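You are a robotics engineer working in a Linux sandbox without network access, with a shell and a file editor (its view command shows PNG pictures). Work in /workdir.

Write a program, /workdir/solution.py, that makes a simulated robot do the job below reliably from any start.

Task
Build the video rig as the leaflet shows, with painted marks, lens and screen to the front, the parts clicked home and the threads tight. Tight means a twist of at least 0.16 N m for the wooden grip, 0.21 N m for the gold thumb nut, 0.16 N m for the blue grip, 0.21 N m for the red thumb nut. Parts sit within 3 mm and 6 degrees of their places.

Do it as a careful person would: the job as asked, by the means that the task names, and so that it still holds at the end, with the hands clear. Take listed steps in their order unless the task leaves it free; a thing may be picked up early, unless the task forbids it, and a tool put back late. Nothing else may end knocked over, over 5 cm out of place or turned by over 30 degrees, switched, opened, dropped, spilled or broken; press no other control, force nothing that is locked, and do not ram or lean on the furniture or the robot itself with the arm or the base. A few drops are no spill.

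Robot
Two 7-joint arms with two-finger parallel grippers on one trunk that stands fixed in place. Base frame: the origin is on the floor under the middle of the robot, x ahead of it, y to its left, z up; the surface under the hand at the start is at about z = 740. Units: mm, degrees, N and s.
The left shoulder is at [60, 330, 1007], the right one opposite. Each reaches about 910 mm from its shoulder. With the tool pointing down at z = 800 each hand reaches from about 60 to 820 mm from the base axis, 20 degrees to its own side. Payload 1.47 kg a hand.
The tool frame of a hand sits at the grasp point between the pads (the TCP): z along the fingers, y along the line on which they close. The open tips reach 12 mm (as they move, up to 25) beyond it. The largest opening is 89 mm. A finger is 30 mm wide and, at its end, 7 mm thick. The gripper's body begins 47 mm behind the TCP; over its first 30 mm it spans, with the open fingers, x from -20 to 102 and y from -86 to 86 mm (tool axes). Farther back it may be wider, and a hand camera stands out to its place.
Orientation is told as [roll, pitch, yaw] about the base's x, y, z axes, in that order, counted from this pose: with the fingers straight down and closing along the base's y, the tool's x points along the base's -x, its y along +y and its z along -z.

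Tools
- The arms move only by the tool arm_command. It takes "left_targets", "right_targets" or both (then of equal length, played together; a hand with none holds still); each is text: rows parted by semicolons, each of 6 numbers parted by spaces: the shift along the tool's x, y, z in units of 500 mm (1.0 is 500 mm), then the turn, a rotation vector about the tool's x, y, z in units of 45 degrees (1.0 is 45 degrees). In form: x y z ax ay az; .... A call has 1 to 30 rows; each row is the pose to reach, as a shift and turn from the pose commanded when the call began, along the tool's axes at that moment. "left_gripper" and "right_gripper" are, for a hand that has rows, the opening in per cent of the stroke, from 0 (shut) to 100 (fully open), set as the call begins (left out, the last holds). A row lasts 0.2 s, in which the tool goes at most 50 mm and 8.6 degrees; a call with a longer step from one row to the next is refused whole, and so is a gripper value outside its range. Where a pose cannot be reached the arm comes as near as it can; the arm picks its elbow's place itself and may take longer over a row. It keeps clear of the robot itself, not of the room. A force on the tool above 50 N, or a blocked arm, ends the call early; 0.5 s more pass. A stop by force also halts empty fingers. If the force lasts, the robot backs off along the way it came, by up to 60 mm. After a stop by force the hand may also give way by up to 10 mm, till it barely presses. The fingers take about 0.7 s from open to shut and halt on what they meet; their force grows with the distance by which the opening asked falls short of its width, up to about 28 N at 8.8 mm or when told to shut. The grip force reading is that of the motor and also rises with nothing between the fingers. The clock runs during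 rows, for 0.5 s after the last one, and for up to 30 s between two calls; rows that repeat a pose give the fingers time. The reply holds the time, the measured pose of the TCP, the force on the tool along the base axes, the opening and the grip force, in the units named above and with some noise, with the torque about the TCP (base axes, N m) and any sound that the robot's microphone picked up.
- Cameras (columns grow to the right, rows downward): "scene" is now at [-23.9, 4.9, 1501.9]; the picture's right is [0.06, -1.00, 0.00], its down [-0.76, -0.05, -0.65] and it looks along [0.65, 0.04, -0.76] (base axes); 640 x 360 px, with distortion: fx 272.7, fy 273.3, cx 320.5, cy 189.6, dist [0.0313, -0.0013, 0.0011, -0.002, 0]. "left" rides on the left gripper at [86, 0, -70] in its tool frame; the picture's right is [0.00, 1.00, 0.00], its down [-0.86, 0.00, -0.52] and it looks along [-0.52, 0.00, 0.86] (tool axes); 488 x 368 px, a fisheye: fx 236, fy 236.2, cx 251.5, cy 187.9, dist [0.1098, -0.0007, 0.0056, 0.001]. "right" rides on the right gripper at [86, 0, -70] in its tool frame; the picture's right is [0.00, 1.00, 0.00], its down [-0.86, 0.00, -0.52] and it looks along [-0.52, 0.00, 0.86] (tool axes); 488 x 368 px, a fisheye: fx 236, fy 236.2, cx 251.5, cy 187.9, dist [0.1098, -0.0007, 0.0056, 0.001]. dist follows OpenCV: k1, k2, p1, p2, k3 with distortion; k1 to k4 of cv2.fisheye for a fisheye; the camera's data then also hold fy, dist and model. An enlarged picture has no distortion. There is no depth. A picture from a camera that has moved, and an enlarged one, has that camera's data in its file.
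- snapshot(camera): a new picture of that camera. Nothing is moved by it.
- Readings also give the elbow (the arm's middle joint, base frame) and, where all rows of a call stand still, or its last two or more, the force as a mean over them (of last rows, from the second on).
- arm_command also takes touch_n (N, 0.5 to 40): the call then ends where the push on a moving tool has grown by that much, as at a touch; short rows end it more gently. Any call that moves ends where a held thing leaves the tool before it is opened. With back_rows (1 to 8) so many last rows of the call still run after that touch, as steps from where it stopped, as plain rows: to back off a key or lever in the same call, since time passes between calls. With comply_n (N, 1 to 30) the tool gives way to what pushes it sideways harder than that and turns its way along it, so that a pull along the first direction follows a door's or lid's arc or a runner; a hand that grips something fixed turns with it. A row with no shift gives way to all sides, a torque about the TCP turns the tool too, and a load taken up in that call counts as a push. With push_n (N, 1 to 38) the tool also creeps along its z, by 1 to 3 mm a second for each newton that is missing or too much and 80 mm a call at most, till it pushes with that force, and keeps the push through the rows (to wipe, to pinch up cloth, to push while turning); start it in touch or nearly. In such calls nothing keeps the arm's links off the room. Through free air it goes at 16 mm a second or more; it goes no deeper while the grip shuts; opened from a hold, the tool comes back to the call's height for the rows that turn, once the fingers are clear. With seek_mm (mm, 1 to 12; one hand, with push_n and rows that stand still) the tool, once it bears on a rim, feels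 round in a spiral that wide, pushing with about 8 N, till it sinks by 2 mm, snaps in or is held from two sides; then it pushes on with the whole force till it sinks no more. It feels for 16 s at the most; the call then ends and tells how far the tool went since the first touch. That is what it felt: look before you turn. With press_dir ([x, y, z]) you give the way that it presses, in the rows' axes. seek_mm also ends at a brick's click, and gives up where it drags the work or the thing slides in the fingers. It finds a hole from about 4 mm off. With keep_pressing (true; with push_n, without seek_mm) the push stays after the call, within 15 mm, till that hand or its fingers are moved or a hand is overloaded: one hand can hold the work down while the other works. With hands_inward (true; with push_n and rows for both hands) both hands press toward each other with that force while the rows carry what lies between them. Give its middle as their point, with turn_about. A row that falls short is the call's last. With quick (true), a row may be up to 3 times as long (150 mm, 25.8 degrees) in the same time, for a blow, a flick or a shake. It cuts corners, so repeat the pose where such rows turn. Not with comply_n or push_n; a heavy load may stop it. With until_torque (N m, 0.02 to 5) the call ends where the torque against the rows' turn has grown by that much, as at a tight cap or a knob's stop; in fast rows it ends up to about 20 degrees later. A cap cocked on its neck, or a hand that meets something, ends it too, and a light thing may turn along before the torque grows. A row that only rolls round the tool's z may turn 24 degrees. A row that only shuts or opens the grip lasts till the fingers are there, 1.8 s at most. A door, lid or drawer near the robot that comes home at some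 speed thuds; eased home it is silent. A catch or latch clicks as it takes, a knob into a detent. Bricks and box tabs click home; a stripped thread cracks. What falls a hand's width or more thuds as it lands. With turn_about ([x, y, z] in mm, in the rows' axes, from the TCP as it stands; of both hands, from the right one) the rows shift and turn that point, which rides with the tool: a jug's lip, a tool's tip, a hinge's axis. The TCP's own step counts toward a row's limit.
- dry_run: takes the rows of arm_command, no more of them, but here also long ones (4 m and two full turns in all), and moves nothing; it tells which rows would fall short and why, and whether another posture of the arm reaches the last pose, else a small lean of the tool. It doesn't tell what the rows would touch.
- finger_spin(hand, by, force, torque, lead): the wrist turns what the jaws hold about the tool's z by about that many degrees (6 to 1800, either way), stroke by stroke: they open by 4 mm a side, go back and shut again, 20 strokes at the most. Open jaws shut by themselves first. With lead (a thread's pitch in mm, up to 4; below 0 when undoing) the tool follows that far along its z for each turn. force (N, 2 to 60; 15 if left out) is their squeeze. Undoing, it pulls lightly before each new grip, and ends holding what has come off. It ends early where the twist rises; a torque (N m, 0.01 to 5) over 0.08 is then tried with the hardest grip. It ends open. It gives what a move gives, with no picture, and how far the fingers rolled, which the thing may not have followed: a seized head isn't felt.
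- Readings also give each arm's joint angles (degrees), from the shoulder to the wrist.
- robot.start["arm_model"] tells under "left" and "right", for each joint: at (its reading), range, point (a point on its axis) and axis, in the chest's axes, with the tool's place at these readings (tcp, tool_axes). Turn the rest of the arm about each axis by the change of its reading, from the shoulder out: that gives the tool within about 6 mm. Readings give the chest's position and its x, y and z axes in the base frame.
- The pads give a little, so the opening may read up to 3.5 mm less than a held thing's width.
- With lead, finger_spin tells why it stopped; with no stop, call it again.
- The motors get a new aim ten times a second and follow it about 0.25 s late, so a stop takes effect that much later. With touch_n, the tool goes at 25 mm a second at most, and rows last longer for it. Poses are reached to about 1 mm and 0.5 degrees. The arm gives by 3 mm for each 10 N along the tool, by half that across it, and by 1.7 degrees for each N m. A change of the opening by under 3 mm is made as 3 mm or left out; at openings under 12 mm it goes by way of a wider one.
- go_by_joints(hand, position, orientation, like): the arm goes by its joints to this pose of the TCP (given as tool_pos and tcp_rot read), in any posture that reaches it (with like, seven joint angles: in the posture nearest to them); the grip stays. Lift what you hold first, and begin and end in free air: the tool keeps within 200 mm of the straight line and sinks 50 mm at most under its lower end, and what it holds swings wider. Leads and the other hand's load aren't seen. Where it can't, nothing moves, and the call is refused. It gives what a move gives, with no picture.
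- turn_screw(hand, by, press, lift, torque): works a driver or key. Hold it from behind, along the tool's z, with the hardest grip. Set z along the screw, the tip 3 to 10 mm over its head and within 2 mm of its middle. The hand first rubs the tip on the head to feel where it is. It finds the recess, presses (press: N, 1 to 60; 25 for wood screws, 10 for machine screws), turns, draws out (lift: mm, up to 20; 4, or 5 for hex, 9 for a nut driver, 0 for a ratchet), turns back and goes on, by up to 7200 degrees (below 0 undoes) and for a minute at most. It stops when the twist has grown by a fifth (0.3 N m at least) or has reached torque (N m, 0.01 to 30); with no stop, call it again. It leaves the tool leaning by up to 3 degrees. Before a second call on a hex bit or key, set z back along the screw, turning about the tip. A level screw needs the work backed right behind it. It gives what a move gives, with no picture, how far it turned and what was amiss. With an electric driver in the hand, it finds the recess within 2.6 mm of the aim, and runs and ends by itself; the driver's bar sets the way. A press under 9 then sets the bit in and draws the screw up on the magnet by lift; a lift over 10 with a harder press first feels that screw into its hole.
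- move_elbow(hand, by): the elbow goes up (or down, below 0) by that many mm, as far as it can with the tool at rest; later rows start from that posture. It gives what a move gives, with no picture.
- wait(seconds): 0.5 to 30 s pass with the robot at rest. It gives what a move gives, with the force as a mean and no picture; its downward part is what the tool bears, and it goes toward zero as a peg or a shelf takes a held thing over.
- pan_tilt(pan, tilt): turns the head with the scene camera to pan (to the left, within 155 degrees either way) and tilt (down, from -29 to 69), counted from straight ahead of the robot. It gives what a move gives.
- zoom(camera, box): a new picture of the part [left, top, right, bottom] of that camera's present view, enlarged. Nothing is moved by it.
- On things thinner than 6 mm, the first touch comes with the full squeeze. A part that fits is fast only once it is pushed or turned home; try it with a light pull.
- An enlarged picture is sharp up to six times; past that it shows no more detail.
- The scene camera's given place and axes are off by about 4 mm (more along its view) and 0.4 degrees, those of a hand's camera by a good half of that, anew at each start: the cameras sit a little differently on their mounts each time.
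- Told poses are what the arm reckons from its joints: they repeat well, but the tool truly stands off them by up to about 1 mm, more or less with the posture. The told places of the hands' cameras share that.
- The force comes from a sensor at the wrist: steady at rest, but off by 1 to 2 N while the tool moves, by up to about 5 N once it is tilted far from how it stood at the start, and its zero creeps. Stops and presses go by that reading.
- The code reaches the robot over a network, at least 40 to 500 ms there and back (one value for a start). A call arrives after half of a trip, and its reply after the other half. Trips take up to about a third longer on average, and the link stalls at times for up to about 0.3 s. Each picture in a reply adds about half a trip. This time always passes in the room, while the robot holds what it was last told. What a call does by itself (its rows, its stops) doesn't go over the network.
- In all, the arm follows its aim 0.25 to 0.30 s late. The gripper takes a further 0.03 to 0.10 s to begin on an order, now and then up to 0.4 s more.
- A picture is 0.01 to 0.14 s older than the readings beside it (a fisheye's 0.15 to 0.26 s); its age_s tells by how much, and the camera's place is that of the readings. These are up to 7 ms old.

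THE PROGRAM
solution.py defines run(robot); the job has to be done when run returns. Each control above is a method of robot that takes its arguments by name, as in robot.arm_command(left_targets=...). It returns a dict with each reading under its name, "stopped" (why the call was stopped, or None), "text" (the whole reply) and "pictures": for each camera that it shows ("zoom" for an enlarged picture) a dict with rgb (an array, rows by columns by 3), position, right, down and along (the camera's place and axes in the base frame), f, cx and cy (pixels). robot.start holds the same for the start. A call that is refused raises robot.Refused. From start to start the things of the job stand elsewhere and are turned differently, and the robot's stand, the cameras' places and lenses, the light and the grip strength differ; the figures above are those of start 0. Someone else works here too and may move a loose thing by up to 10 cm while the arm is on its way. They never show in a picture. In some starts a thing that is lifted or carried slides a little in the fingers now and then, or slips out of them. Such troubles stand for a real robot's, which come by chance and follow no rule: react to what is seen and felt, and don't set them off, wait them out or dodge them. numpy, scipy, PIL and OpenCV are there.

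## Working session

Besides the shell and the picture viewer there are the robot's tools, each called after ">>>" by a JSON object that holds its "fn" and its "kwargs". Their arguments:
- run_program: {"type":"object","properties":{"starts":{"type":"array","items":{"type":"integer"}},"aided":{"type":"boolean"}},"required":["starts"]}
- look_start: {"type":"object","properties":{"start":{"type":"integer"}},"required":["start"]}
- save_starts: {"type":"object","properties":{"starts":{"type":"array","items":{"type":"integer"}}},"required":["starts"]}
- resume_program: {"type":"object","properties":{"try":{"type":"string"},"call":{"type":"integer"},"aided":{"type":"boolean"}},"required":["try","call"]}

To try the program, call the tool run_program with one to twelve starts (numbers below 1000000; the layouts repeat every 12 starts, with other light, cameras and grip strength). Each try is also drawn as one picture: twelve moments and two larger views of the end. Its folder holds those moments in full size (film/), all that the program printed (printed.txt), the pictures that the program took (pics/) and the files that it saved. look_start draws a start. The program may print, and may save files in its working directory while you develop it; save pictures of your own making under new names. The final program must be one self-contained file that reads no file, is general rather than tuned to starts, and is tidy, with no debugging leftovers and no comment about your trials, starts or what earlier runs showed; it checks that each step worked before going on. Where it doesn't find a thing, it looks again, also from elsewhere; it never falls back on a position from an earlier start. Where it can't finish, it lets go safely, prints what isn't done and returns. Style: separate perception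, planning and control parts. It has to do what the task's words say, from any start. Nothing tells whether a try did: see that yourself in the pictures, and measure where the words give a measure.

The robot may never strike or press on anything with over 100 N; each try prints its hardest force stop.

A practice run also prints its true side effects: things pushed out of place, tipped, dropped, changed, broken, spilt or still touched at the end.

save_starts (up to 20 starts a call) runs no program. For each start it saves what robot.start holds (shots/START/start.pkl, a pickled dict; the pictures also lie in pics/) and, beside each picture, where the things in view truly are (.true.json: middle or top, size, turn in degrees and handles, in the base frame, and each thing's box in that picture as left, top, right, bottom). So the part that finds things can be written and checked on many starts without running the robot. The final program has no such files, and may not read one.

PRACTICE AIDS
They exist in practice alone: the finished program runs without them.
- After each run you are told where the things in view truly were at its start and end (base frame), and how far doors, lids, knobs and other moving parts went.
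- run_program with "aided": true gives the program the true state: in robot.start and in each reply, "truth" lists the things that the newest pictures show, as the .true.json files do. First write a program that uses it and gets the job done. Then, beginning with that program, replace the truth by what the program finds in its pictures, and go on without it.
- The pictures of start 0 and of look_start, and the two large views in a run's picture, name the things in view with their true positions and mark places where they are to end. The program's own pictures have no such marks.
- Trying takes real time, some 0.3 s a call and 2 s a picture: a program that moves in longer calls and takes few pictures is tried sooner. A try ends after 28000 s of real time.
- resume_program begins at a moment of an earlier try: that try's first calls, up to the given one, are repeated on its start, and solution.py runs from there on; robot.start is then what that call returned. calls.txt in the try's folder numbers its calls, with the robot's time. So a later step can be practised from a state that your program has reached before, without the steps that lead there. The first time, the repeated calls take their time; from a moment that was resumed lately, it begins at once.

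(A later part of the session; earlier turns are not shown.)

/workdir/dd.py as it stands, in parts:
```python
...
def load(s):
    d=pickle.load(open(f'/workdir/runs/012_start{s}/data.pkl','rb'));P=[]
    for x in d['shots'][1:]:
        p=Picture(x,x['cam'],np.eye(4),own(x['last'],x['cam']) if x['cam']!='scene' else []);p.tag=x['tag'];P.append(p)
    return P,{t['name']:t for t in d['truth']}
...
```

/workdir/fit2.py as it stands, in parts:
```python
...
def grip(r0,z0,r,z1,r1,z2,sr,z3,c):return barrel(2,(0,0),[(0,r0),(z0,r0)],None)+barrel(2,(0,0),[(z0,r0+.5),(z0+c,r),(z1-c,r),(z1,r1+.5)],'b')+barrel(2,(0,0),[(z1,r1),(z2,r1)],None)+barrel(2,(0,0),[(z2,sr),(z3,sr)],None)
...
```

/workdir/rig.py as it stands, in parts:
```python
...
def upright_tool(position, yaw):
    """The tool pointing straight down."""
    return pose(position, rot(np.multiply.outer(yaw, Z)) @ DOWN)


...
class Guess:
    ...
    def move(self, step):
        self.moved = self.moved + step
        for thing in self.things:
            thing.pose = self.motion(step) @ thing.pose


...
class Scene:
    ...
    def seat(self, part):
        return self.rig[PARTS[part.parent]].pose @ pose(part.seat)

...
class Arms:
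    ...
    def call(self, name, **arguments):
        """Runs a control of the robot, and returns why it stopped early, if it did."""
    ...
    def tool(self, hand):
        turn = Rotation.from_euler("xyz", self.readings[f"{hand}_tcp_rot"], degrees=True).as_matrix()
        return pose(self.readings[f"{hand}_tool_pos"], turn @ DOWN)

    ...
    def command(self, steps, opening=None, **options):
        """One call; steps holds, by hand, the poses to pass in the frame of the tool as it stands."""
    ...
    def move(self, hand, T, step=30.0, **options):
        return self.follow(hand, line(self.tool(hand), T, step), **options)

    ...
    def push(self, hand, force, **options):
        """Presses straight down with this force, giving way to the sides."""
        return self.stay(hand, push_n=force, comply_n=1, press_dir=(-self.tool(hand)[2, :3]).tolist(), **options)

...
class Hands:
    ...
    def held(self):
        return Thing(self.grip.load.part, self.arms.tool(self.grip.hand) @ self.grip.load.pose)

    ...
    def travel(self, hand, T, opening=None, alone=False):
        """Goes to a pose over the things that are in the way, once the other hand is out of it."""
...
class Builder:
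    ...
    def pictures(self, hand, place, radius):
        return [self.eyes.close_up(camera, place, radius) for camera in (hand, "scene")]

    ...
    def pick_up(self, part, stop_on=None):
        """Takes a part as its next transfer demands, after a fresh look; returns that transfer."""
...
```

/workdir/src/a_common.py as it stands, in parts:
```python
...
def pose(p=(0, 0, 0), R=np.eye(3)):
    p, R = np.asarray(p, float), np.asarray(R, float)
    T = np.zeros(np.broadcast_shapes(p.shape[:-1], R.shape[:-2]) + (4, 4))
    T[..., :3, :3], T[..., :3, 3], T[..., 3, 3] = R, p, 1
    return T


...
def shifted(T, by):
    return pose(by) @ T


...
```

```bash
cd /workdir; grep -v found runs/013_start15/log.txt | awk '$1>=45 && $1<=150' | cut -c1-230
```

```text
46    r r3  (650.9 -5.2 1027.9) (0.0 -21.1 79.9) F (-0.5 0.2 -0.1) w 88.8
47    r go_b  (581.7 109.6 1026.2) (-5.4 27.6 147.9) F (0.3 -0.2 -0.4) w 88.8
48    r r3  (611.1 110.0 955.1) (-5.7 28.0 147.7) F (0.6 -0.3 -0.5) w 88.8
50    r r3  (581.7 110.2 1026.6) (-5.8 27.6 147.8) F (0.4 -0.3 -0.4) w 88.8
51    r go_b  (636.8 -39.0 1006.2) (-25.1 29.9 -150.7) F (-0.6 0.2 0.6) w 88.8
52    r r3  (667.1 -39.6 936.6) (-25.1 29.8 -150.5) F (-0.9 0.3 0.7) w 88.8
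54    r r3  (636.0 -40.2 1006.2) (-24.5 29.8 -150.4) F (-1.0 0.0 0.6) w 88.8
55    r go_b  (626.0 51.8 1039.8) (12.4 -2.9 -28.0) F (-0.3 0.2 0.7) w 88.8
56    r r3  (655.1 51.3 969.1) (12.0 -2.5 -28.5) F (-0.2 0.1 -0.1) w 88.8
58    r r3  (624.8 52.3 1040.6) (12.3 -2.7 -28.0) F (-0.1 0.0 0.6) w 88.8
59    r go_b  (299.9 -619.4 1059.8) (-0.1 0.0 130.0) F (0.2 0.1 0.6) w 88.8
59 CHECKPOINT s t 101 cpu 65
59 PLAN top bar left x 28.0 lean 6/0 to (410.0 0.0 741.0) cost 4.7 centre (0.0 0.0 6.0)
60    l r19 gripper=43.8 (455.9 126.7 830.3) (-6.0 1.2 98.1) F (0.2 0.1 0.3) w 39.2
62  recheck top ba (464.3 128.2 754.8) up(-0.12 0.02 0.99) yaw -172 err(1.1 0.1 -1.5) moved(1.4)
62  facing (0.8 -0.8) sure
63    l r1  (457.8 128.6 808.5) (-7.0 0.8 98.2) F (0.4 -0.3 0.2) w 39.2
64    l r8 touch_n=4 (461.7 128.3 771.4) (-6.9 1.3 98.3) F (0.4 0.0 0.3) w 39.2
65    l r1  (463.0 128.0 770.5) (-6.9 1.3 98.2) F (0.3 0.0 0.2) w 39.2
66    l r1  (461.8 128.5 770.7) (-7.0 0.8 98.5) F (0.2 0.2 0.1) w 39.2
67    l r1  (462.9 128.5 770.9) (-7.0 0.9 98.6) F (0.4 -0.1 0.2) w 39.2
68    l r1 gripper=20.2 (462.7 128.5 770.9) (-7.0 0.8 98.1) F (0.0 0.2 0.1) w 28.0
69    l r4 touch_n=14 (462.9 128.2 798.9) (-7.0 0.9 98.1) F (0.2 0.1 -2.5) w 28.0
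70    l r5  (409.6 -0.3 783.0) (-0.1 -0.1 90.4) F (0.4 0.2 -2.3) w 28.0
72  inhand sup 0.85 seen 2034 d (-0.5 0.2 0.1) (0.2 -0.2 -0.0) doubt (0.3 0.2 0.3 0.4 0.1 0.1) err(0.4 -0.1 -1.3)
73    l r2 touch_n=4 (411.0 0.5 772.8) (0.3 -0.1 89.9) F (0.5 0.1 -2.6) w 28.0
74    l r8 touch_n=2.5 (410.6 0.1 766.8) (0.4 -0.1 89.9) F (0.4 -0.1 -2.5) w 28.0 stopped in row 7 (left hand): the force on the tool changed by as much as was asked; the commanded pose now li
75    l r1 gripper=43.8 (410.7 -0.0 766.9) (0.4 -0.1 89.9) F (0.2 0.1 0.2) w 38.4
76    l r5  (410.5 0.0 826.7) (0.2 0.0 89.8) F (0.6 0.0 -0.2) w 38.4
77    l r8 gripper=79.1 (646.1 80.1 840.4) (-0.1 0.0 90.2) F (0.6 0.1 0.1) w 70.4
79  rig True (694.9 79.7 748.9) 0.1 err(-0.1 -0.3 1.4)
80    l r3  (646.4 79.4 786.1) (-0.1 0.0 90.2) F (0.4 0.3 0.2) w 70.4
81    l r9 touch_n=3 (647.0 79.3 779.6) (-0.3 0.1 90.0) F (0.1 0.0 0.5) w 70.4 stopped in row 9 (left hand): the force on the tool changed by as much as was asked; the commanded pose now li
82    l r1  (646.5 79.6 783.8) (-0.2 0.1 90.0) F (0.4 0.3 0.0) w 70.4
83    l r1 gripper=56.6 (646.5 79.8 783.6) (0.1 0.1 90.1) F (1.4 0.8 1.2) w 60.8
84    l r18 touch_n=25 (546.3 80.8 783.8) (-0.2 0.1 90.1) F (5.7 -0.5 0.2) w 60.8
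85    l r1 gripper=79.1 (543.5 79.6 783.1) (0.3 0.0 89.8) F (0.3 0.3 0.2) w 70.8
86    l r5  (543.4 79.8 843.6) (0.2 0.0 89.8) F (0.1 0.2 -0.1) w 70.8
88  rig True (594.0 80.9 748.6) -0.1 err(-0.0 -1.1 1.1)
88 CHECKPOINT 00 t 181 cpu 70
88 ===== filter holder
89    l r27 gripper=100.0 (608.6 305.5 853.6) (15.4 30.8 -104.0) F (0.9 -1.1 0.1) w 88.8
90    l r10  (626.1 368.7 833.3) (41.7 14.6 -57.4) F (1.0 -1.2 -0.5) w 88.8
92  recheck filter (688.6 444.6 787.2) up(-0.00 -0.00 1.00) yaw 0 err(-1.4 -0.4 0.2) moved(1.2)
92  facing (0.6 0.0) sure
92 PLAN filter holder left y 75.8 lean 0/0 final cost 0.8 centre (-0.0 0.0 63.5)
93    l r24 gripper=97.5 (689.0 445.0 874.0) (0.1 0.1 -179.7) F (0.2 0.2 0.1) w 88.8
95  recheck filter (689.5 445.0 787.2) up(0.00 -0.00 1.00) yaw 0 err(-0.5 0.0 0.2) moved(1.0)
95  facing (0.6 0.0) sure
96    l r1  (689.8 445.1 851.6) (0.1 0.1 -179.7) F (0.1 0.4 0.1) w 88.8
97    l r8 touch_n=4 (689.1 445.2 814.6) (0.1 0.1 -179.6) F (0.3 0.1 0.0) w 88.8
98    l r1  (689.3 445.1 814.0) (0.1 0.1 179.8) F (0.4 -0.1 0.2) w 88.8
99    l r1  (690.3 445.0 813.8) (0.1 0.1 -179.6) F (0.1 -0.1 -0.1) w 88.8
100    l r1  (689.2 445.1 813.9) (0.1 0.1 -179.6) F (0.3 0.2 0.1) w 88.8
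101    l r1 gripper=73.9 (689.4 444.7 814.2) (-0.2 0.1 -179.8) F (0.3 0.6 0.6) w 76.0
102    l r4 touch_n=14 (688.4 444.9 841.6) (-0.1 0.1 -179.8) F (0.1 0.1 -0.8) w 76.0
103    l r18  (543.1 80.1 848.3) (-0.1 0.0 179.8) F (0.3 0.1 -0.8) w 76.0
105  inhand sup 0.83 seen 2211 d (-0.2 0.2 0.5) (-0.4 -0.1 -0.2) doubt (0.3 0.2 0.3 0.1 0.2 0.1) err(-1.0 -0.1 -0.1)
105  facing (0.7 -0.6) sure
105  rig True (593.4 80.7 748.4) -0.2 err(-0.6 -1.3 0.9)
105  pair seat-nominal (0.0 0.1 -0.1) (-0.1 -0.2 -0.0) held-seat (-2.1 -1.3 21.6) (-0.3 0.4 0.2)
106    l r2  (544.6 81.0 838.0) (-0.6 0.6 179.8) F (0.2 0.0 -1.1) w 76.0
108  inhand sup 0.82 seen 2190 d (0.3 -0.1 -0.3) (0.0 1.0 -0.0) doubt (0.3 0.2 0.3 0.1 0.2 0.1) err(-1.0 -0.9 -0.4)
108  facing (0.6 -0.6) sure
108  rig True (593.3 80.7 748.5) -0.2 err(-0.7 -1.3 1.0)
108  pair seat-nominal (-0.0 0.0 -0.0) (-0.1 -0.1 -0.0) held-seat (1.3 0.2 11.3) (0.1 -1.4 0.2)
108  engage seat (544.7 80.9 760.5) tool (544.9 81.0 826.7)
109    l r1  (545.2 81.6 834.7) (0.0 -1.0 179.3) F (0.4 1.0 0.7) w 76.0
110    l r1  (544.6 80.6 833.6) (-0.8 -0.5 179.8) F (-0.7 2.0 2.4) w 76.0
111    l r1  (545.1 81.1 833.2) (-0.3 -0.9 179.8) F (-0.1 1.7 4.2) w 76.0
112    l r1  (545.1 81.1 833.2) (-0.3 -0.9 179.4) F (0.1 0.9 2.7) w 76.0
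113    l r5 touch_n=3 (545.0 81.1 833.1) (-0.4 -0.9 179.3) F (0.6 0.6 1.0) w 76.0 stopped in row 3 (left hand): the force on the tool changed by as much as was asked; the commanded pose now li
114    l r2 push_n=4 comply_n=1 (545.3 80.9 833.2) (-0.5 -1.0 179.3) F (-0.4 2.4 3.0) w 76.0
115    l r1  (544.7 79.8 835.4) (-0.3 -0.9 179.2) F (0.2 0.0 -0.9) w 76.0
116    l r1  (545.1 80.6 834.8) (-0.8 -0.7 179.7) F (-3.1 -0.3 3.1) w 76.0
117    l r1  (545.6 80.6 834.2) (-0.8 -1.0 179.6) F (-4.8 0.5 5.7) w 76.0
118    l r1  (545.5 81.2 834.1) (-0.2 -0.8 179.5) F (-5.8 0.5 6.4) w 76.0
119    l r1  (545.6 81.1 833.8) (-0.3 -0.8 179.5) F (-6.6 1.3 8.1) w 76.0
120    l r5 touch_n=3 (545.6 81.2 833.6) (-0.2 -1.0 179.5) F (-2.4 -0.9 2.1) w 76.0 stopped in row 4 (left hand): the force on the tool changed by as much as was asked; the commanded pose now li
121    l r2 push_n=4 comply_n=1 (545.4 80.7 833.3) (-0.6 -0.8 179.4) F (-2.7 -0.6 2.9) w 76.0
122    l r1  (546.8 82.2 836.0) (-0.7 -0.5 179.5) F (0.1 0.2 -0.8) w 76.0
123    l r1  (544.8 81.3 834.8) (-0.2 -0.3 179.5) F (1.6 0.2 1.2) w 76.0
124    l r1  (545.0 81.1 834.5) (-0.4 -0.6 179.8) F (3.3 -1.1 2.7) w 76.0
125    l r1  (545.0 81.3 833.9) (-0.2 -0.7 179.3) F (3.0 -1.8 3.4) w 76.0
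126    l r1  (545.3 81.0 833.4) (-0.5 -0.8 179.6) F (3.5 -3.4 3.1) w 76.0
127    l r5 touch_n=3 (545.3 80.8 833.9) (-0.7 -0.9 179.6) F (4.0 -1.6 0.6) w 76.0 stopped in row 3 (left hand): the force on the tool changed by as much as was asked; the commanded pose now li
128    l r2 push_n=4 comply_n=1 (545.7 80.6 833.6) (-0.8 -1.3 179.6) F (0.5 -1.4 2.8) w 76.0
129    l r1  (546.8 82.6 837.6) (-0.9 -1.3 179.7) F (0.3 -0.1 -1.0) w 76.0
130    l r1  (544.7 80.9 834.3) (-0.4 -0.5 179.7) F (2.5 -0.2 1.5) w 76.0
131    l r1  (544.5 80.9 834.3) (-0.4 -0.4 179.7) F (3.6 -0.1 2.8) w 76.0
132    l r1  (544.8 80.8 834.0) (-0.5 -0.7 179.4) F (5.2 0.2 3.7) w 76.0
133    l r1  (544.7 80.6 834.0) (-0.6 -0.7 179.4) F (4.7 0.0 4.9) w 76.0
134    l r5 touch_n=3 (545.0 81.2 835.0) (-0.4 -0.7 179.6) F (3.8 -0.4 1.3) w 76.0 stopped in row 4 (left hand): the force on the tool changed by as much as was asked; the commanded pose now li
135    l r2 push_n=4 comply_n=1 (545.2 81.0 834.2) (-0.4 -1.1 179.6) F (2.7 -0.1 3.2) w 76.0
136    l r1  (544.3 81.1 835.4) (-0.4 -1.4 179.6) F (0.1 0.0 -0.8) w 76.0
137    l r1  (545.2 80.6 834.3) (-0.6 -0.9 179.6) F (-0.3 2.1 2.2) w 76.0
138    l r1  (545.1 80.4 834.1) (-0.7 -0.8 179.7) F (0.4 4.4 4.1) w 76.0
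139    l r1  (544.9 80.7 833.6) (-0.5 -0.7 179.4) F (-0.3 4.9 5.3) w 76.0
140    l r1  (544.8 80.7 833.5) (-0.4 -0.7 179.5) F (-0.2 5.9 4.8) w 76.0
141    l r5 touch_n=3 (544.9 80.6 833.7) (-0.7 -0.7 179.5) F (0.2 2.9 1.7) w 76.0 stopped in row 3 (left hand): the force on the tool changed by as much as was asked; the commanded pose now li
142    l r2 push_n=4 comply_n=1 (544.9 80.8 833.6) (-0.5 -0.7 179.5) F (-0.3 3.1 3.1) w 76.0
143    l r1  (544.4 79.1 835.9) (-0.2 -0.7 179.4) F (0.6 0.2 -1.1) w 76.0
144    l r1  (546.9 82.0 834.0) (-0.2 -0.7 179.6) F (-0.7 0.3 0.0) w 76.0
145    l r1  (545.8 80.4 834.7) (-0.8 -1.1 179.6) F (-2.8 0.5 2.3) w 76.0
146    l r1  (546.0 80.8 834.5) (-0.4 -1.0 179.5) F (-5.6 1.1 5.4) w 76.0
147    l r1  (546.0 80.7 834.2) (-0.6 -0.9 179.4) F (-8.0 1.9 7.9) w 76.0
148    l r6 touch_n=3 (545.6 80.8 834.1) (-0.5 -0.7 179.3) F (-3.4 0.6 1.1) w 76.0 stopped in row 3 (left hand): the force on the tool changed by as much as was asked; the commanded pose now li
149    l r2 push_n=4 comply_n=1 (545.4 80.8 834.0) (-0.5 -0.5 179.6) F (-3.3 0.0 2.3) w 76.0
150    l r1  (546.3 82.1 836.6) (-0.5 -0.2 179.6) F (0.2 0.0 -0.9) w 76.0
```

View /workdir/runs/013_start15/ov/0108_pair.jpg

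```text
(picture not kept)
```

```bash
cd /workdir; grep -v found runs/013_start15/log.txt | awk '$1>=183' | grep -v "^[0-9]*    [lr] " | cut -c1-200 | head -70
```

```text
185 TROUBLE in engage : it does not go in
189  inhand sup 0.79 seen 2073 d (-0.3 0.1 -0.4) (0.2 -1.1 -0.2) doubt (0.3 0.2 0.3 0.1 0.2 0.1) err(0.1 -0.4 -0.1)
193 PLAN filter holder left y 75.8 lean 0/0 final cost 0.7 centre (-0.0 0.0 63.5)
196  recheck filter (440.6 255.0 778.9) up(0.00 0.00 1.00) yaw -0 err(-0.4 -1.0 -0.1) moved(1.1)
196  facing (0.6 -0.6) sure
206  inhand sup 0.80 seen 2212 d (-0.2 -0.1 0.2) (-0.6 0.4 -0.0) doubt (0.3 0.2 0.2 0.1 0.2 0.1) err(-1.0 -0.2 -0.3)
206  facing (0.7 -0.7) sure
206  rig True (593.5 80.6 748.7) -0.2 err(-0.5 -0.4 1.2)
206  pair seat-nominal (-0.0 -0.1 -0.1) (-0.1 -0.1 -0.0) held-seat (-0.7 -1.4 22.4) (-0.6 -0.1 0.6)
209  inhand sup 0.81 seen 2192 d (0.3 0.2 0.2) (0.0 0.3 -0.1) doubt (0.3 0.2 0.3 0.1 0.2 0.1) err(0.0 -0.9 -0.6)
209  facing (0.6 -0.6) sure
209  rig True (593.5 80.5 748.5) -0.2 err(-0.5 -0.5 1.0)
209  pair seat-nominal (0.0 0.2 -0.1) (-0.1 -0.0 -0.0) held-seat (0.3 0.1 11.3) (-0.1 -0.3 0.1)
209  engage seat (544.9 80.8 760.4) tool (544.9 80.8 825.9)
286 TROUBLE in engage : it does not go in
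290  inhand sup 0.76 seen 2044 d (0.0 -0.1 -0.8) (0.4 -0.5 -0.1) doubt (0.3 0.2 0.3 0.1 0.2 0.1) err(-0.5 -0.5 0.2)
294 PLAN filter holder left y 75.8 lean 0/0 final cost 0.7 centre (-0.0 0.0 63.5)
297  recheck filter (439.8 254.9 778.8) up(0.01 0.00 1.00) yaw 0 err(-0.2 -1.1 -0.2) moved(1.2)
297  facing (0.6 0.0) sure
302 TROUBLE in take : it slipped out of the fingers
303 PLAN filter holder left y 75.8 lean 1/0 final cost 0.7 centre (-0.0 0.0 63.5)
306  recheck filter (439.6 262.3 779.0) up(0.00 0.00 1.00) yaw -0 err(-0.4 -0.7 -0.0) moved(32.6)
306  facing (0.6 0.0) sure
306 PLAN filter holder left y 75.8 lean 0/0 final cost 0.7 centre (-0.0 0.0 63.5)
309  recheck filter (439.7 262.3 778.9) up(0.01 0.00 1.00) yaw -0 err(-0.3 -0.7 -0.1) moved(0.1)
309  facing (0.6 0.0) sure
319  inhand sup 0.85 seen 2307 d (-0.4 -0.4 11.3) (0.2 0.1 -0.3) doubt (0.3 0.2 0.3 0.1 0.1 0.1) err(-0.7 -0.5 -0.4)
319  facing (0.6 -0.6) sure
319  rig True (593.5 80.7 748.4) -0.2 err(-0.5 -0.3 0.9)
319  pair seat-nominal (-0.0 -0.1 -0.0) (-0.1 -0.1 -0.0) held-seat (-1.5 -1.1 10.3) (0.3 -0.2 0.4)
322  inhand sup 0.84 seen 2328 d (0.1 -0.0 0.4) (0.0 0.0 -0.0) doubt (0.3 0.2 0.3 0.1 0.1 0.1) err(-0.7 -0.5 -0.9)
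322  facing (0.6 -0.6) sure
322  rig True (593.6 80.6 748.4) -0.2 err(-0.4 -0.4 0.9)
322  pair seat-nominal (-0.0 0.0 -0.1) (-0.1 -0.1 -0.0) held-seat (-0.0 -0.6 12.1) (-0.2 0.5 0.3)
322  engage seat (545.0 80.8 760.3) tool (545.1 80.7 838.1)
399 TROUBLE in engage : it does not go in
403  inhand sup 0.79 seen 2166 d (0.1 0.2 -0.1) (0.2 -0.5 -0.0) doubt (0.3 0.2 0.3 0.1 0.1 0.1) err(0.1 -0.9 -0.7)
407 PLAN filter holder left y 75.8 lean 0/0 final cost 0.7 centre (-0.0 0.0 63.5)
410  recheck filter (439.9 254.8 779.0) up(0.00 0.00 1.00) yaw -0 err(-0.1 -1.2 -0.0) moved(0.9)
410  facing (0.6 0.0) sure
418  inhand sup 0.81 seen 2217 d (-0.2 0.0 0.0) (-0.1 0.1 0.0) doubt (0.3 0.2 0.2 0.1 0.2 0.1) err(-0.2 -0.5 -0.6)
418  facing (0.6 -0.7) sure
418  rig True (593.8 80.5 748.7) -0.3 err(-0.2 -0.5 1.2)
418  pair seat-nominal (-0.0 0.0 -0.1) (-0.1 -0.2 -0.0) held-seat (-2.2 -1.4 22.2) (-0.1 -0.2 0.2)
421  inhand sup 0.83 seen 2207 d (-0.1 0.0 0.3) (0.0 -0.1 0.0) doubt (0.3 0.2 0.3 0.1 0.2 0.1) err(-0.9 -0.4 -0.5)
421  facing (0.6 -0.6) sure
421  rig True (593.9 80.6 748.5) -0.3 err(-0.1 -0.4 1.0)
421  pair seat-nominal (-0.0 0.1 -0.6) (-0.2 -0.2 0.0) held-seat (-0.3 -0.6 12.7) (-0.1 0.4 -0.4)
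421  engage seat (545.3 80.9 759.9) tool (545.4 81.1 826.0)
498 TROUBLE in engage : it does not go in
502  inhand sup 0.80 seen 2043 d (-0.3 0.1 -1.3) (0.3 -0.5 -0.5) doubt (0.3 0.2 0.2 0.1 0.2 0.1) err(-0.5 -0.3 -0.3)
506 PLAN filter holder left y 75.8 lean 0/0 final cost 0.7 centre (-0.0 0.0 63.5)
509  recheck filter (440.5 254.3 779.1) up(0.00 0.00 1.00) yaw 0 err(-0.5 -0.7 0.1) moved(0.8)
509  facing (0.6 0.0) sure
516  inhand sup 0.83 seen 2219 d (0.2 0.1 1.6) (-0.5 0.2 0.2) doubt (0.3 0.2 0.3 0.1 0.2 0.1) err(-0.5 -0.8 -1.0)
516  facing (0.6 -0.6) sure
516  rig True (594.4 80.6 746.8) -0.2 err(0.4 -0.4 -0.7)
516  pair seat-nominal (-1.3 -0.3 -0.1) (-0.0 0.4 0.1) held-seat (-1.0 -0.6 20.8) (-0.6 -0.2 0.2)
519  inhand sup 0.82 seen 2196 d (-0.1 0.2 -2.9) (0.0 0.2 -0.1) doubt (0.3 0.2 0.3 0.1 0.2 0.1) err(-0.2 -0.8 -0.1)
519  facing (0.6 -0.6) sure
519  rig False (594.4 80.6 746.8) -0.2 err(0.4 -0.4 -0.7)
521 TROUBLE in find_rig : the rig is not where it was
525  inhand sup 0.81 seen 2058 d (-0.1 0.1 0.2) (0.0 -0.2 -0.2) doubt (0.3 0.2 0.3 0.1 0.2 0.1) err(-0.3 -0.5 -0.3)
529 PLAN filter holder left y 75.8 lean 0/0 final cost 0.7 centre (-0.0 0.0 63.5)
532  recheck filter (440.8 254.8 779.1) up(0.00 0.00 1.00) yaw 0 err(-0.2 -1.2 0.1) moved(0.9)
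532  facing (0.6 0.0) sure
540  inhand sup 0.82 seen 2333 d (-0.1 -0.5 13.0) (1.3 0.2 -0.2) doubt (0.3 0.2 0.3 0.1 0.1 0.1) err(-0.6 -1.1 -0.0)
540  facing (0.6 -0.6) sure
540  rig False (587.5 82.6 749.2) 3.1 err(-6.5 1.7 1.5)
542 TROUBLE in find_rig : the rig is not where it was
```

```bash
cd /workdir; cat > dev.cfg <<'E'
resume='/workdir/runs/013_start15/ck_00.pkl'
def script(b,G):
    globals().update(G);A,H,S=b.arms,b.hands,b.scene;h='left';P=S.rig[PLATE].pose
    T=P@upright_tool((-48,80,60),180);H.travel(h,T,0)
    log('steps')
    for d in [0,0,0]+[.25]*6+[-.25]*6:A.command({h:pose((d,0,0))[None].repeat(2,0)})
    A.call('wait',seconds=2);log(f1(A.tool(h)[:3,3]))
    for nm,x,y in(('top',-48,60),('front side',-48,40.4),('rear side',45,30.5)):
        log(nm);T=P@upright_tool((x,y,25.3+25),180);A.move(h,T);A.push(h,3);A.move(h,T)
    part=KIT[0];tr=b.pick_up(part);seat=b.aim(tr.target);tool=seat@inv(H.grip.load.pose);log('TOOL at seat',f1(tool[:3,3]))
    for off in((5,0),(0,5),(0,2.5),(0,0)):
        log('off',off);T=shifted(tool,(*off,11));A.move(h,T);A.move(h,shifted(T,-10*Z),.8,touch_n=2.5)
        if off!=(0,0):A.move(h,shifted(A.tool(h),4*Z))
    for f in(4,8,12,16,20):A.push(h,f)
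    G['overlay']('x',b.pictures(h,seat[:3,3],70),[H.held()]);log(err(H.held()))
E
```

```text
(no output)
```

>>> {"fn": "resume_program", "kwargs": {"try": "013_start15", "call": 88, "aided": true}}

```text
start 15: the program ran to its end; ended at 280 s after 58 calls; force stops 0; side effects: rig holder is still touched; picture: runs/014_start15/film.png
truly, at the start (base frame, mm): rig base plate middle [695.0, 80.0, 760.0], turned -90.0 degrees; yellow filter middle [780.0, 430.0, 794.0], turned -90.0 degrees; purple filter middle [780.0, 320.0, 794.0], turned -90.0 degrees; lens hood middle [602.0, 467.0, 788.0], turned 114.0 degrees; top bar middle [464.0, 128.0, 756.0], turned 98.0 degrees; white diffuser middle [780.0, -295.0, 779.0], turned -90.0 degrees; release plate middle [600.0, 250.0, 758.0], turned -90.0 degrees; white camera middle [670.0, 305.0, 791.0], turned -90.0 degrees; orange battery middle [567.0, 378.0, 755.0], turned 6.0 degrees; memory card middle [540.0, 330.0, 764.0], turned -90.0 degrees; bubble level middle [395.0, 341.0, 751.0], turned -158.0 degrees; filter holder middle [690.0, 445.0, 787.0], turned -90.0 degrees; wooden grip middle [780.0, -90.0, 821.0], turned -90.0 degrees; gold thumb nut middle [635.0, -85.0, 755.0], turned -90.0 degrees; blue grip middle [705.0, -90.0, 821.0], turned -90.0 degrees; red thumb nut middle [521.0, -133.0, 755.0], turned 23.0 degrees
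truly, at the end (base frame, mm): rig base plate middle [594.0, 82.0, 760.0], turned -90.0 degrees; yellow filter middle [780.0, 430.0, 794.0], turned -90.0 degrees; purple filter middle [780.0, 320.0, 794.0], turned -90.0 degrees; lens hood middle [602.0, 467.0, 788.0], turned 114.0 degrees; top bar middle [410.0, 0.0, 751.0], turned 90.0 degrees; white diffuser middle [780.0, -295.0, 779.0], turned -90.0 degrees; release plate middle [600.0, 250.0, 758.0], turned -90.0 degrees; white camera middle [670.0, 305.0, 791.0], turned -90.0 degrees; orange battery middle [567.0, 378.0, 755.0], turned 6.0 degrees; memory card middle [540.0, 330.0, 764.0], turned -90.0 degrees; bubble level middle [395.0, 341.0, 751.0], turned -158.0 degrees; filter holder middle [545.0, 82.0, 803.0], turned -90.0 degrees; wooden grip middle [780.0, -90.0, 821.0], turned -90.0 degrees; gold thumb nut middle [635.0, -85.0, 755.0], turned -90.0 degrees; blue grip middle [705.0, -90.0, 821.0], turned -90.0 degrees; red thumb nut middle [521.0, -133.0, 755.0], turned 23.0 degrees
built 0 calls 146 real 73
```

```bash
cd /workdir; cat dev.cfg; echo; cat runs/014_start15/log.txt | cut -c1-220 | head -120; wc -l src/*.py
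```

```text
resume='/workdir/runs/013_start15/ck_00.pkl'
def script(b,G):
    globals().update(G);A,H,S=b.arms,b.hands,b.scene;h='left';P=S.rig[PLATE].pose
    T=P@upright_tool((-48,80,60),180);H.travel(h,T,0)
    log('steps')
    for d in [0,0,0]+[.25]*6+[-.25]*6:A.command({h:pose((d,0,0))[None].repeat(2,0)})
    A.call('wait',seconds=2);log(f1(A.tool(h)[:3,3]))
    for nm,x,y in(('top',-48,60),('front side',-48,40.4),('rear side',45,30.5)):
        log(nm);T=P@upright_tool((x,y,25.3+25),180);A.move(h,T);A.push(h,3);A.move(h,T)
    part=KIT[0];tr=b.pick_up(part);seat=b.aim(tr.target);tool=seat@inv(H.grip.load.pose);log('TOOL at seat',f1(tool[:3,3]))
    for off in((5,0),(0,5),(0,2.5),(0,0)):
        log('off',off);T=shifted(tool,(*off,11));A.move(h,T);A.move(h,shifted(T,-10*Z),.8,touch_n=2.5)
        if off!=(0,0):A.move(h,shifted(A.tool(h),4*Z))
    for f in(4,8,12,16,20):A.push(h,f)
    G['overlay']('x',b.pictures(h,seat[:3,3],70),[H.held()]);log(err(H.held()))

89    l r13 gripper=0.0 (546.7 161.5 808.4) (0.0 0.0 -180.0) F (0.3 -0.1 0.1) w 0.0
89 steps
90    l r2  (546.6 161.4 808.3) (0.0 0.0 180.0) F (0.4 0.1 -0.1) w 0.0
91    l r2  (546.6 161.4 808.3) (0.0 0.0 180.0) F (0.5 0.0 0.1) w 0.0
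92    l r2  (546.6 161.4 808.4) (0.0 0.0 180.0) F (0.2 0.2 0.0) w 0.0
93    l r2  (546.6 161.4 808.3) (0.0 0.0 180.0) F (0.5 0.0 -0.1) w 0.0
94    l r2  (546.6 161.4 808.3) (0.0 0.0 180.0) F (0.5 0.1 0.2) w 0.0
95    l r2  (546.6 161.4 808.3) (0.0 0.0 180.0) F (0.4 0.1 -0.1) w 0.0
96    l r2  (547.7 161.3 808.5) (0.0 0.0 180.0) F (0.4 0.0 -0.2) w 0.0
97    l r2  (547.7 161.3 808.6) (0.0 0.0 180.0) F (0.2 0.1 -0.1) w 0.0
98    l r2  (547.6 161.3 808.5) (0.0 0.0 180.0) F (0.3 0.2 0.0) w 0.0
99    l r2  (547.6 161.3 808.5) (0.0 0.0 180.0) F (0.1 0.0 0.0) w 0.0
100    l r2  (547.6 161.3 808.5) (0.0 0.0 180.0) F (0.2 0.2 0.0) w 0.0
101    l r2  (547.6 161.3 808.5) (0.0 0.0 180.0) F (0.2 0.0 0.1) w 0.0
102    l r2  (546.6 161.0 808.5) (0.0 0.0 180.0) F (0.2 0.1 0.0) w 0.0
103    l r2  (546.6 161.0 808.4) (0.0 0.0 180.0) F (0.2 -0.2 0.0) w 0.0
104    l r2  (546.6 161.0 808.4) (0.0 0.0 180.0) F (0.4 0.0 0.0) w 0.0
105 (546.7 161.0 808.4)
105 top
106    l r1  (546.4 141.5 799.0) (-0.1 0.0 -180.0) F (0.6 0.1 0.0) w 0.0
107    l r2 push_n=3 comply_n=1 (545.5 140.9 796.7) (0.0 0.0 180.0) F (0.3 0.3 0.0) w 0.0
108    l r1  (546.7 141.0 798.9) (0.0 0.0 179.5) F (0.2 0.1 0.0) w 0.0
108 front side
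109    l r1  (545.4 121.5 798.0) (-0.1 0.0 180.0) F (0.2 -0.1 0.2) w 0.0
110    l r2 push_n=3 comply_n=1 (546.0 121.5 795.3) (0.0 0.0 180.0) F (0.5 0.0 0.1) w 0.0
111    l r1  (546.0 121.7 800.0) (0.0 0.0 180.0) F (0.3 -0.1 -0.2) w 0.0
111 rear side
112    l r4  (638.7 110.5 798.4) (0.0 -0.1 180.0) F (0.2 -0.1 0.1) w 0.0
113    l r2 push_n=3 comply_n=1 (638.6 111.4 795.7) (0.0 0.0 180.0) F (0.2 0.0 0.2) w 0.0
114    l r1  (639.8 111.3 799.2) (0.0 0.0 179.5) F (0.2 0.0 -0.2) w 0.0
114 PLAN filter holder left y 75.8 lean 0/0 final cost 0.8 centre (-0.0 0.0 63.5)
115    l r13 gripper=97.5 (688.2 443.9 873.7) (-0.1 0.5 -179.3) F (0.3 0.1 0.0) w 87.2
117  recheck filter (689.3 444.9 787.3) up(0.00 -0.00 1.00) yaw 0 err(-0.7 -0.1 0.3) moved(0.6)
117  facing (0.6 0.0) sure
118    l r1  (689.6 444.8 851.4) (-0.2 0.0 -179.8) F (-0.1 0.1 -0.2) w 87.2
119    l r8 touch_n=4 (689.0 445.2 815.1) (0.3 0.0 -179.8) F (0.2 0.3 0.2) w 87.2
120    l r1  (688.9 445.1 814.3) (-0.2 0.0 -179.8) F (0.1 0.1 0.3) w 87.2
121    l r1 gripper=73.9 (688.9 445.1 814.7) (-0.2 0.0 -179.8) F (0.2 0.0 0.4) w 76.0
122    l r4 touch_n=14 (688.9 445.0 842.1) (-0.2 0.0 -179.8) F (0.4 0.1 -0.7) w 76.0
123    l r18  (543.1 79.0 850.4) (0.3 -0.1 179.8) F (0.1 -0.1 -0.7) w 76.0
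125  inhand sup 0.82 seen 2221 d (0.0 -0.0 1.0) (-0.3 0.3 -0.0) doubt (0.3 0.2 0.3 0.1 0.2 0.1) err(-0.5 -1.1 0.0)
125  facing (0.6 -0.7) sure
125  rig True (593.6 80.6 748.6) -0.2 err(-0.4 -1.4 1.1)
125  pair seat-nominal (0.0 0.0 -0.1) (-0.1 -0.2 -0.0) held-seat (-1.5 -2.3 22.8) (-0.5 0.0 -0.0)
126    l r3  (544.8 81.8 838.7) (-0.2 -0.1 179.8) F (0.4 0.1 -0.6) w 76.0
128  inhand sup 0.81 seen 2198 d (-0.1 0.0 -0.4) (0.0 0.2 -0.0) doubt (0.3 0.2 0.3 0.1 0.2 0.1) err(-0.9 -0.2 -0.3)
128  facing (0.6 -0.6) sure
128  rig True (593.7 80.7 748.7) -0.2 err(-0.3 -1.3 1.2)
128  pair seat-nominal (0.0 0.1 -0.1) (-0.1 -0.0 -0.0) held-seat (0.2 0.7 11.3) (-0.1 -0.3 0.0)
128 TOOL at seat (544.9 81.0 827.4)
128 off (5, 0)
129    l r1  (549.4 80.7 838.6) (-0.2 -0.2 179.8) F (0.1 0.3 -0.9) w 76.0
130    l r13 touch_n=2.5 (549.6 80.2 835.2) (-0.6 -0.1 179.8) F (0.3 0.2 0.4) w 76.0 stopped in row 8 (left hand): the force on the tool changed by as much as was asked; the commanded pose now li
131    l r1  (549.9 80.5 839.1) (-0.7 -0.1 179.8) F (0.1 0.0 -0.6) w 76.0
131 off (0, 5)
132    l r1  (544.8 85.7 838.5) (-0.2 -0.7 179.7) F (0.1 -0.2 -0.7) w 76.0
133    l r13 touch_n=2.5 (545.3 85.7 834.9) (-0.2 -0.6 179.8) F (0.3 0.0 0.1) w 76.0 stopped in row 7 (left hand): the force on the tool changed by as much as was asked; the commanded pose now li
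134    l r1  (545.1 85.9 838.7) (-0.2 -0.7 179.8) F (0.2 0.1 -0.8) w 76.0
134 off (0, 2.5)
135    l r1  (545.1 83.7 838.3) (-0.2 -0.2 179.8) F (0.3 0.0 -0.5) w 76.0
136    l r13 touch_n=2.5 (544.6 81.5 834.6) (0.1 -0.2 179.7) F (0.0 -2.6 1.1) w 76.0 stopped in row 10 (left hand): the force on the tool changed by as much as was asked; the commanded pose now l
137    l r1  (544.4 83.9 837.2) (-0.2 -0.2 179.8) F (0.2 -0.2 -0.7) w 76.0
137 off (0, 0)
138    l r1  (545.5 80.6 838.7) (-0.2 -0.1 179.8) F (0.3 -0.1 -0.6) w 76.0
139    l r13 touch_n=2.5 (544.6 81.1 835.4) (-0.2 -0.2 179.8) F (0.1 0.4 -0.1) w 76.0 stopped in row 8 (left hand): the force on the tool changed by as much as was asked; the commanded pose now li
140    l r2 push_n=4 comply_n=1 (544.7 81.0 834.2) (-0.2 -0.2 179.8) F (-1.5 1.4 3.5) w 76.0
141    l r2 push_n=8 comply_n=1 (544.7 81.0 833.7) (-0.2 -0.2 179.8) F (-3.1 2.4 7.1) w 76.0
142    l r2 push_n=12 comply_n=1 (544.8 81.2 833.0) (-0.1 -0.4 179.8) F (-1.9 1.1 8.8) w 76.0
143    l r2 push_n=16 comply_n=1 (544.8 81.2 831.7) (-0.1 -0.3 179.8) F (-2.7 1.7 12.7) w 76.0
144    l r2 push_n=20 comply_n=1 (544.7 81.3 831.2) (0.0 -0.1 179.8) F (-2.1 1.1 16.4) w 76.0
146 err(-0.0 -0.8 0.2)
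   270 src/a_common.py
   245 src/b_parts.py
    63 src/c_robot.py
   195 src/d_perception.py
   481 src/e_finding.py
    67 src/e_tracking.py
   449 src/f_planning.py
   281 src/g_control.py
   370 src/h_job.py
  2421 total
```

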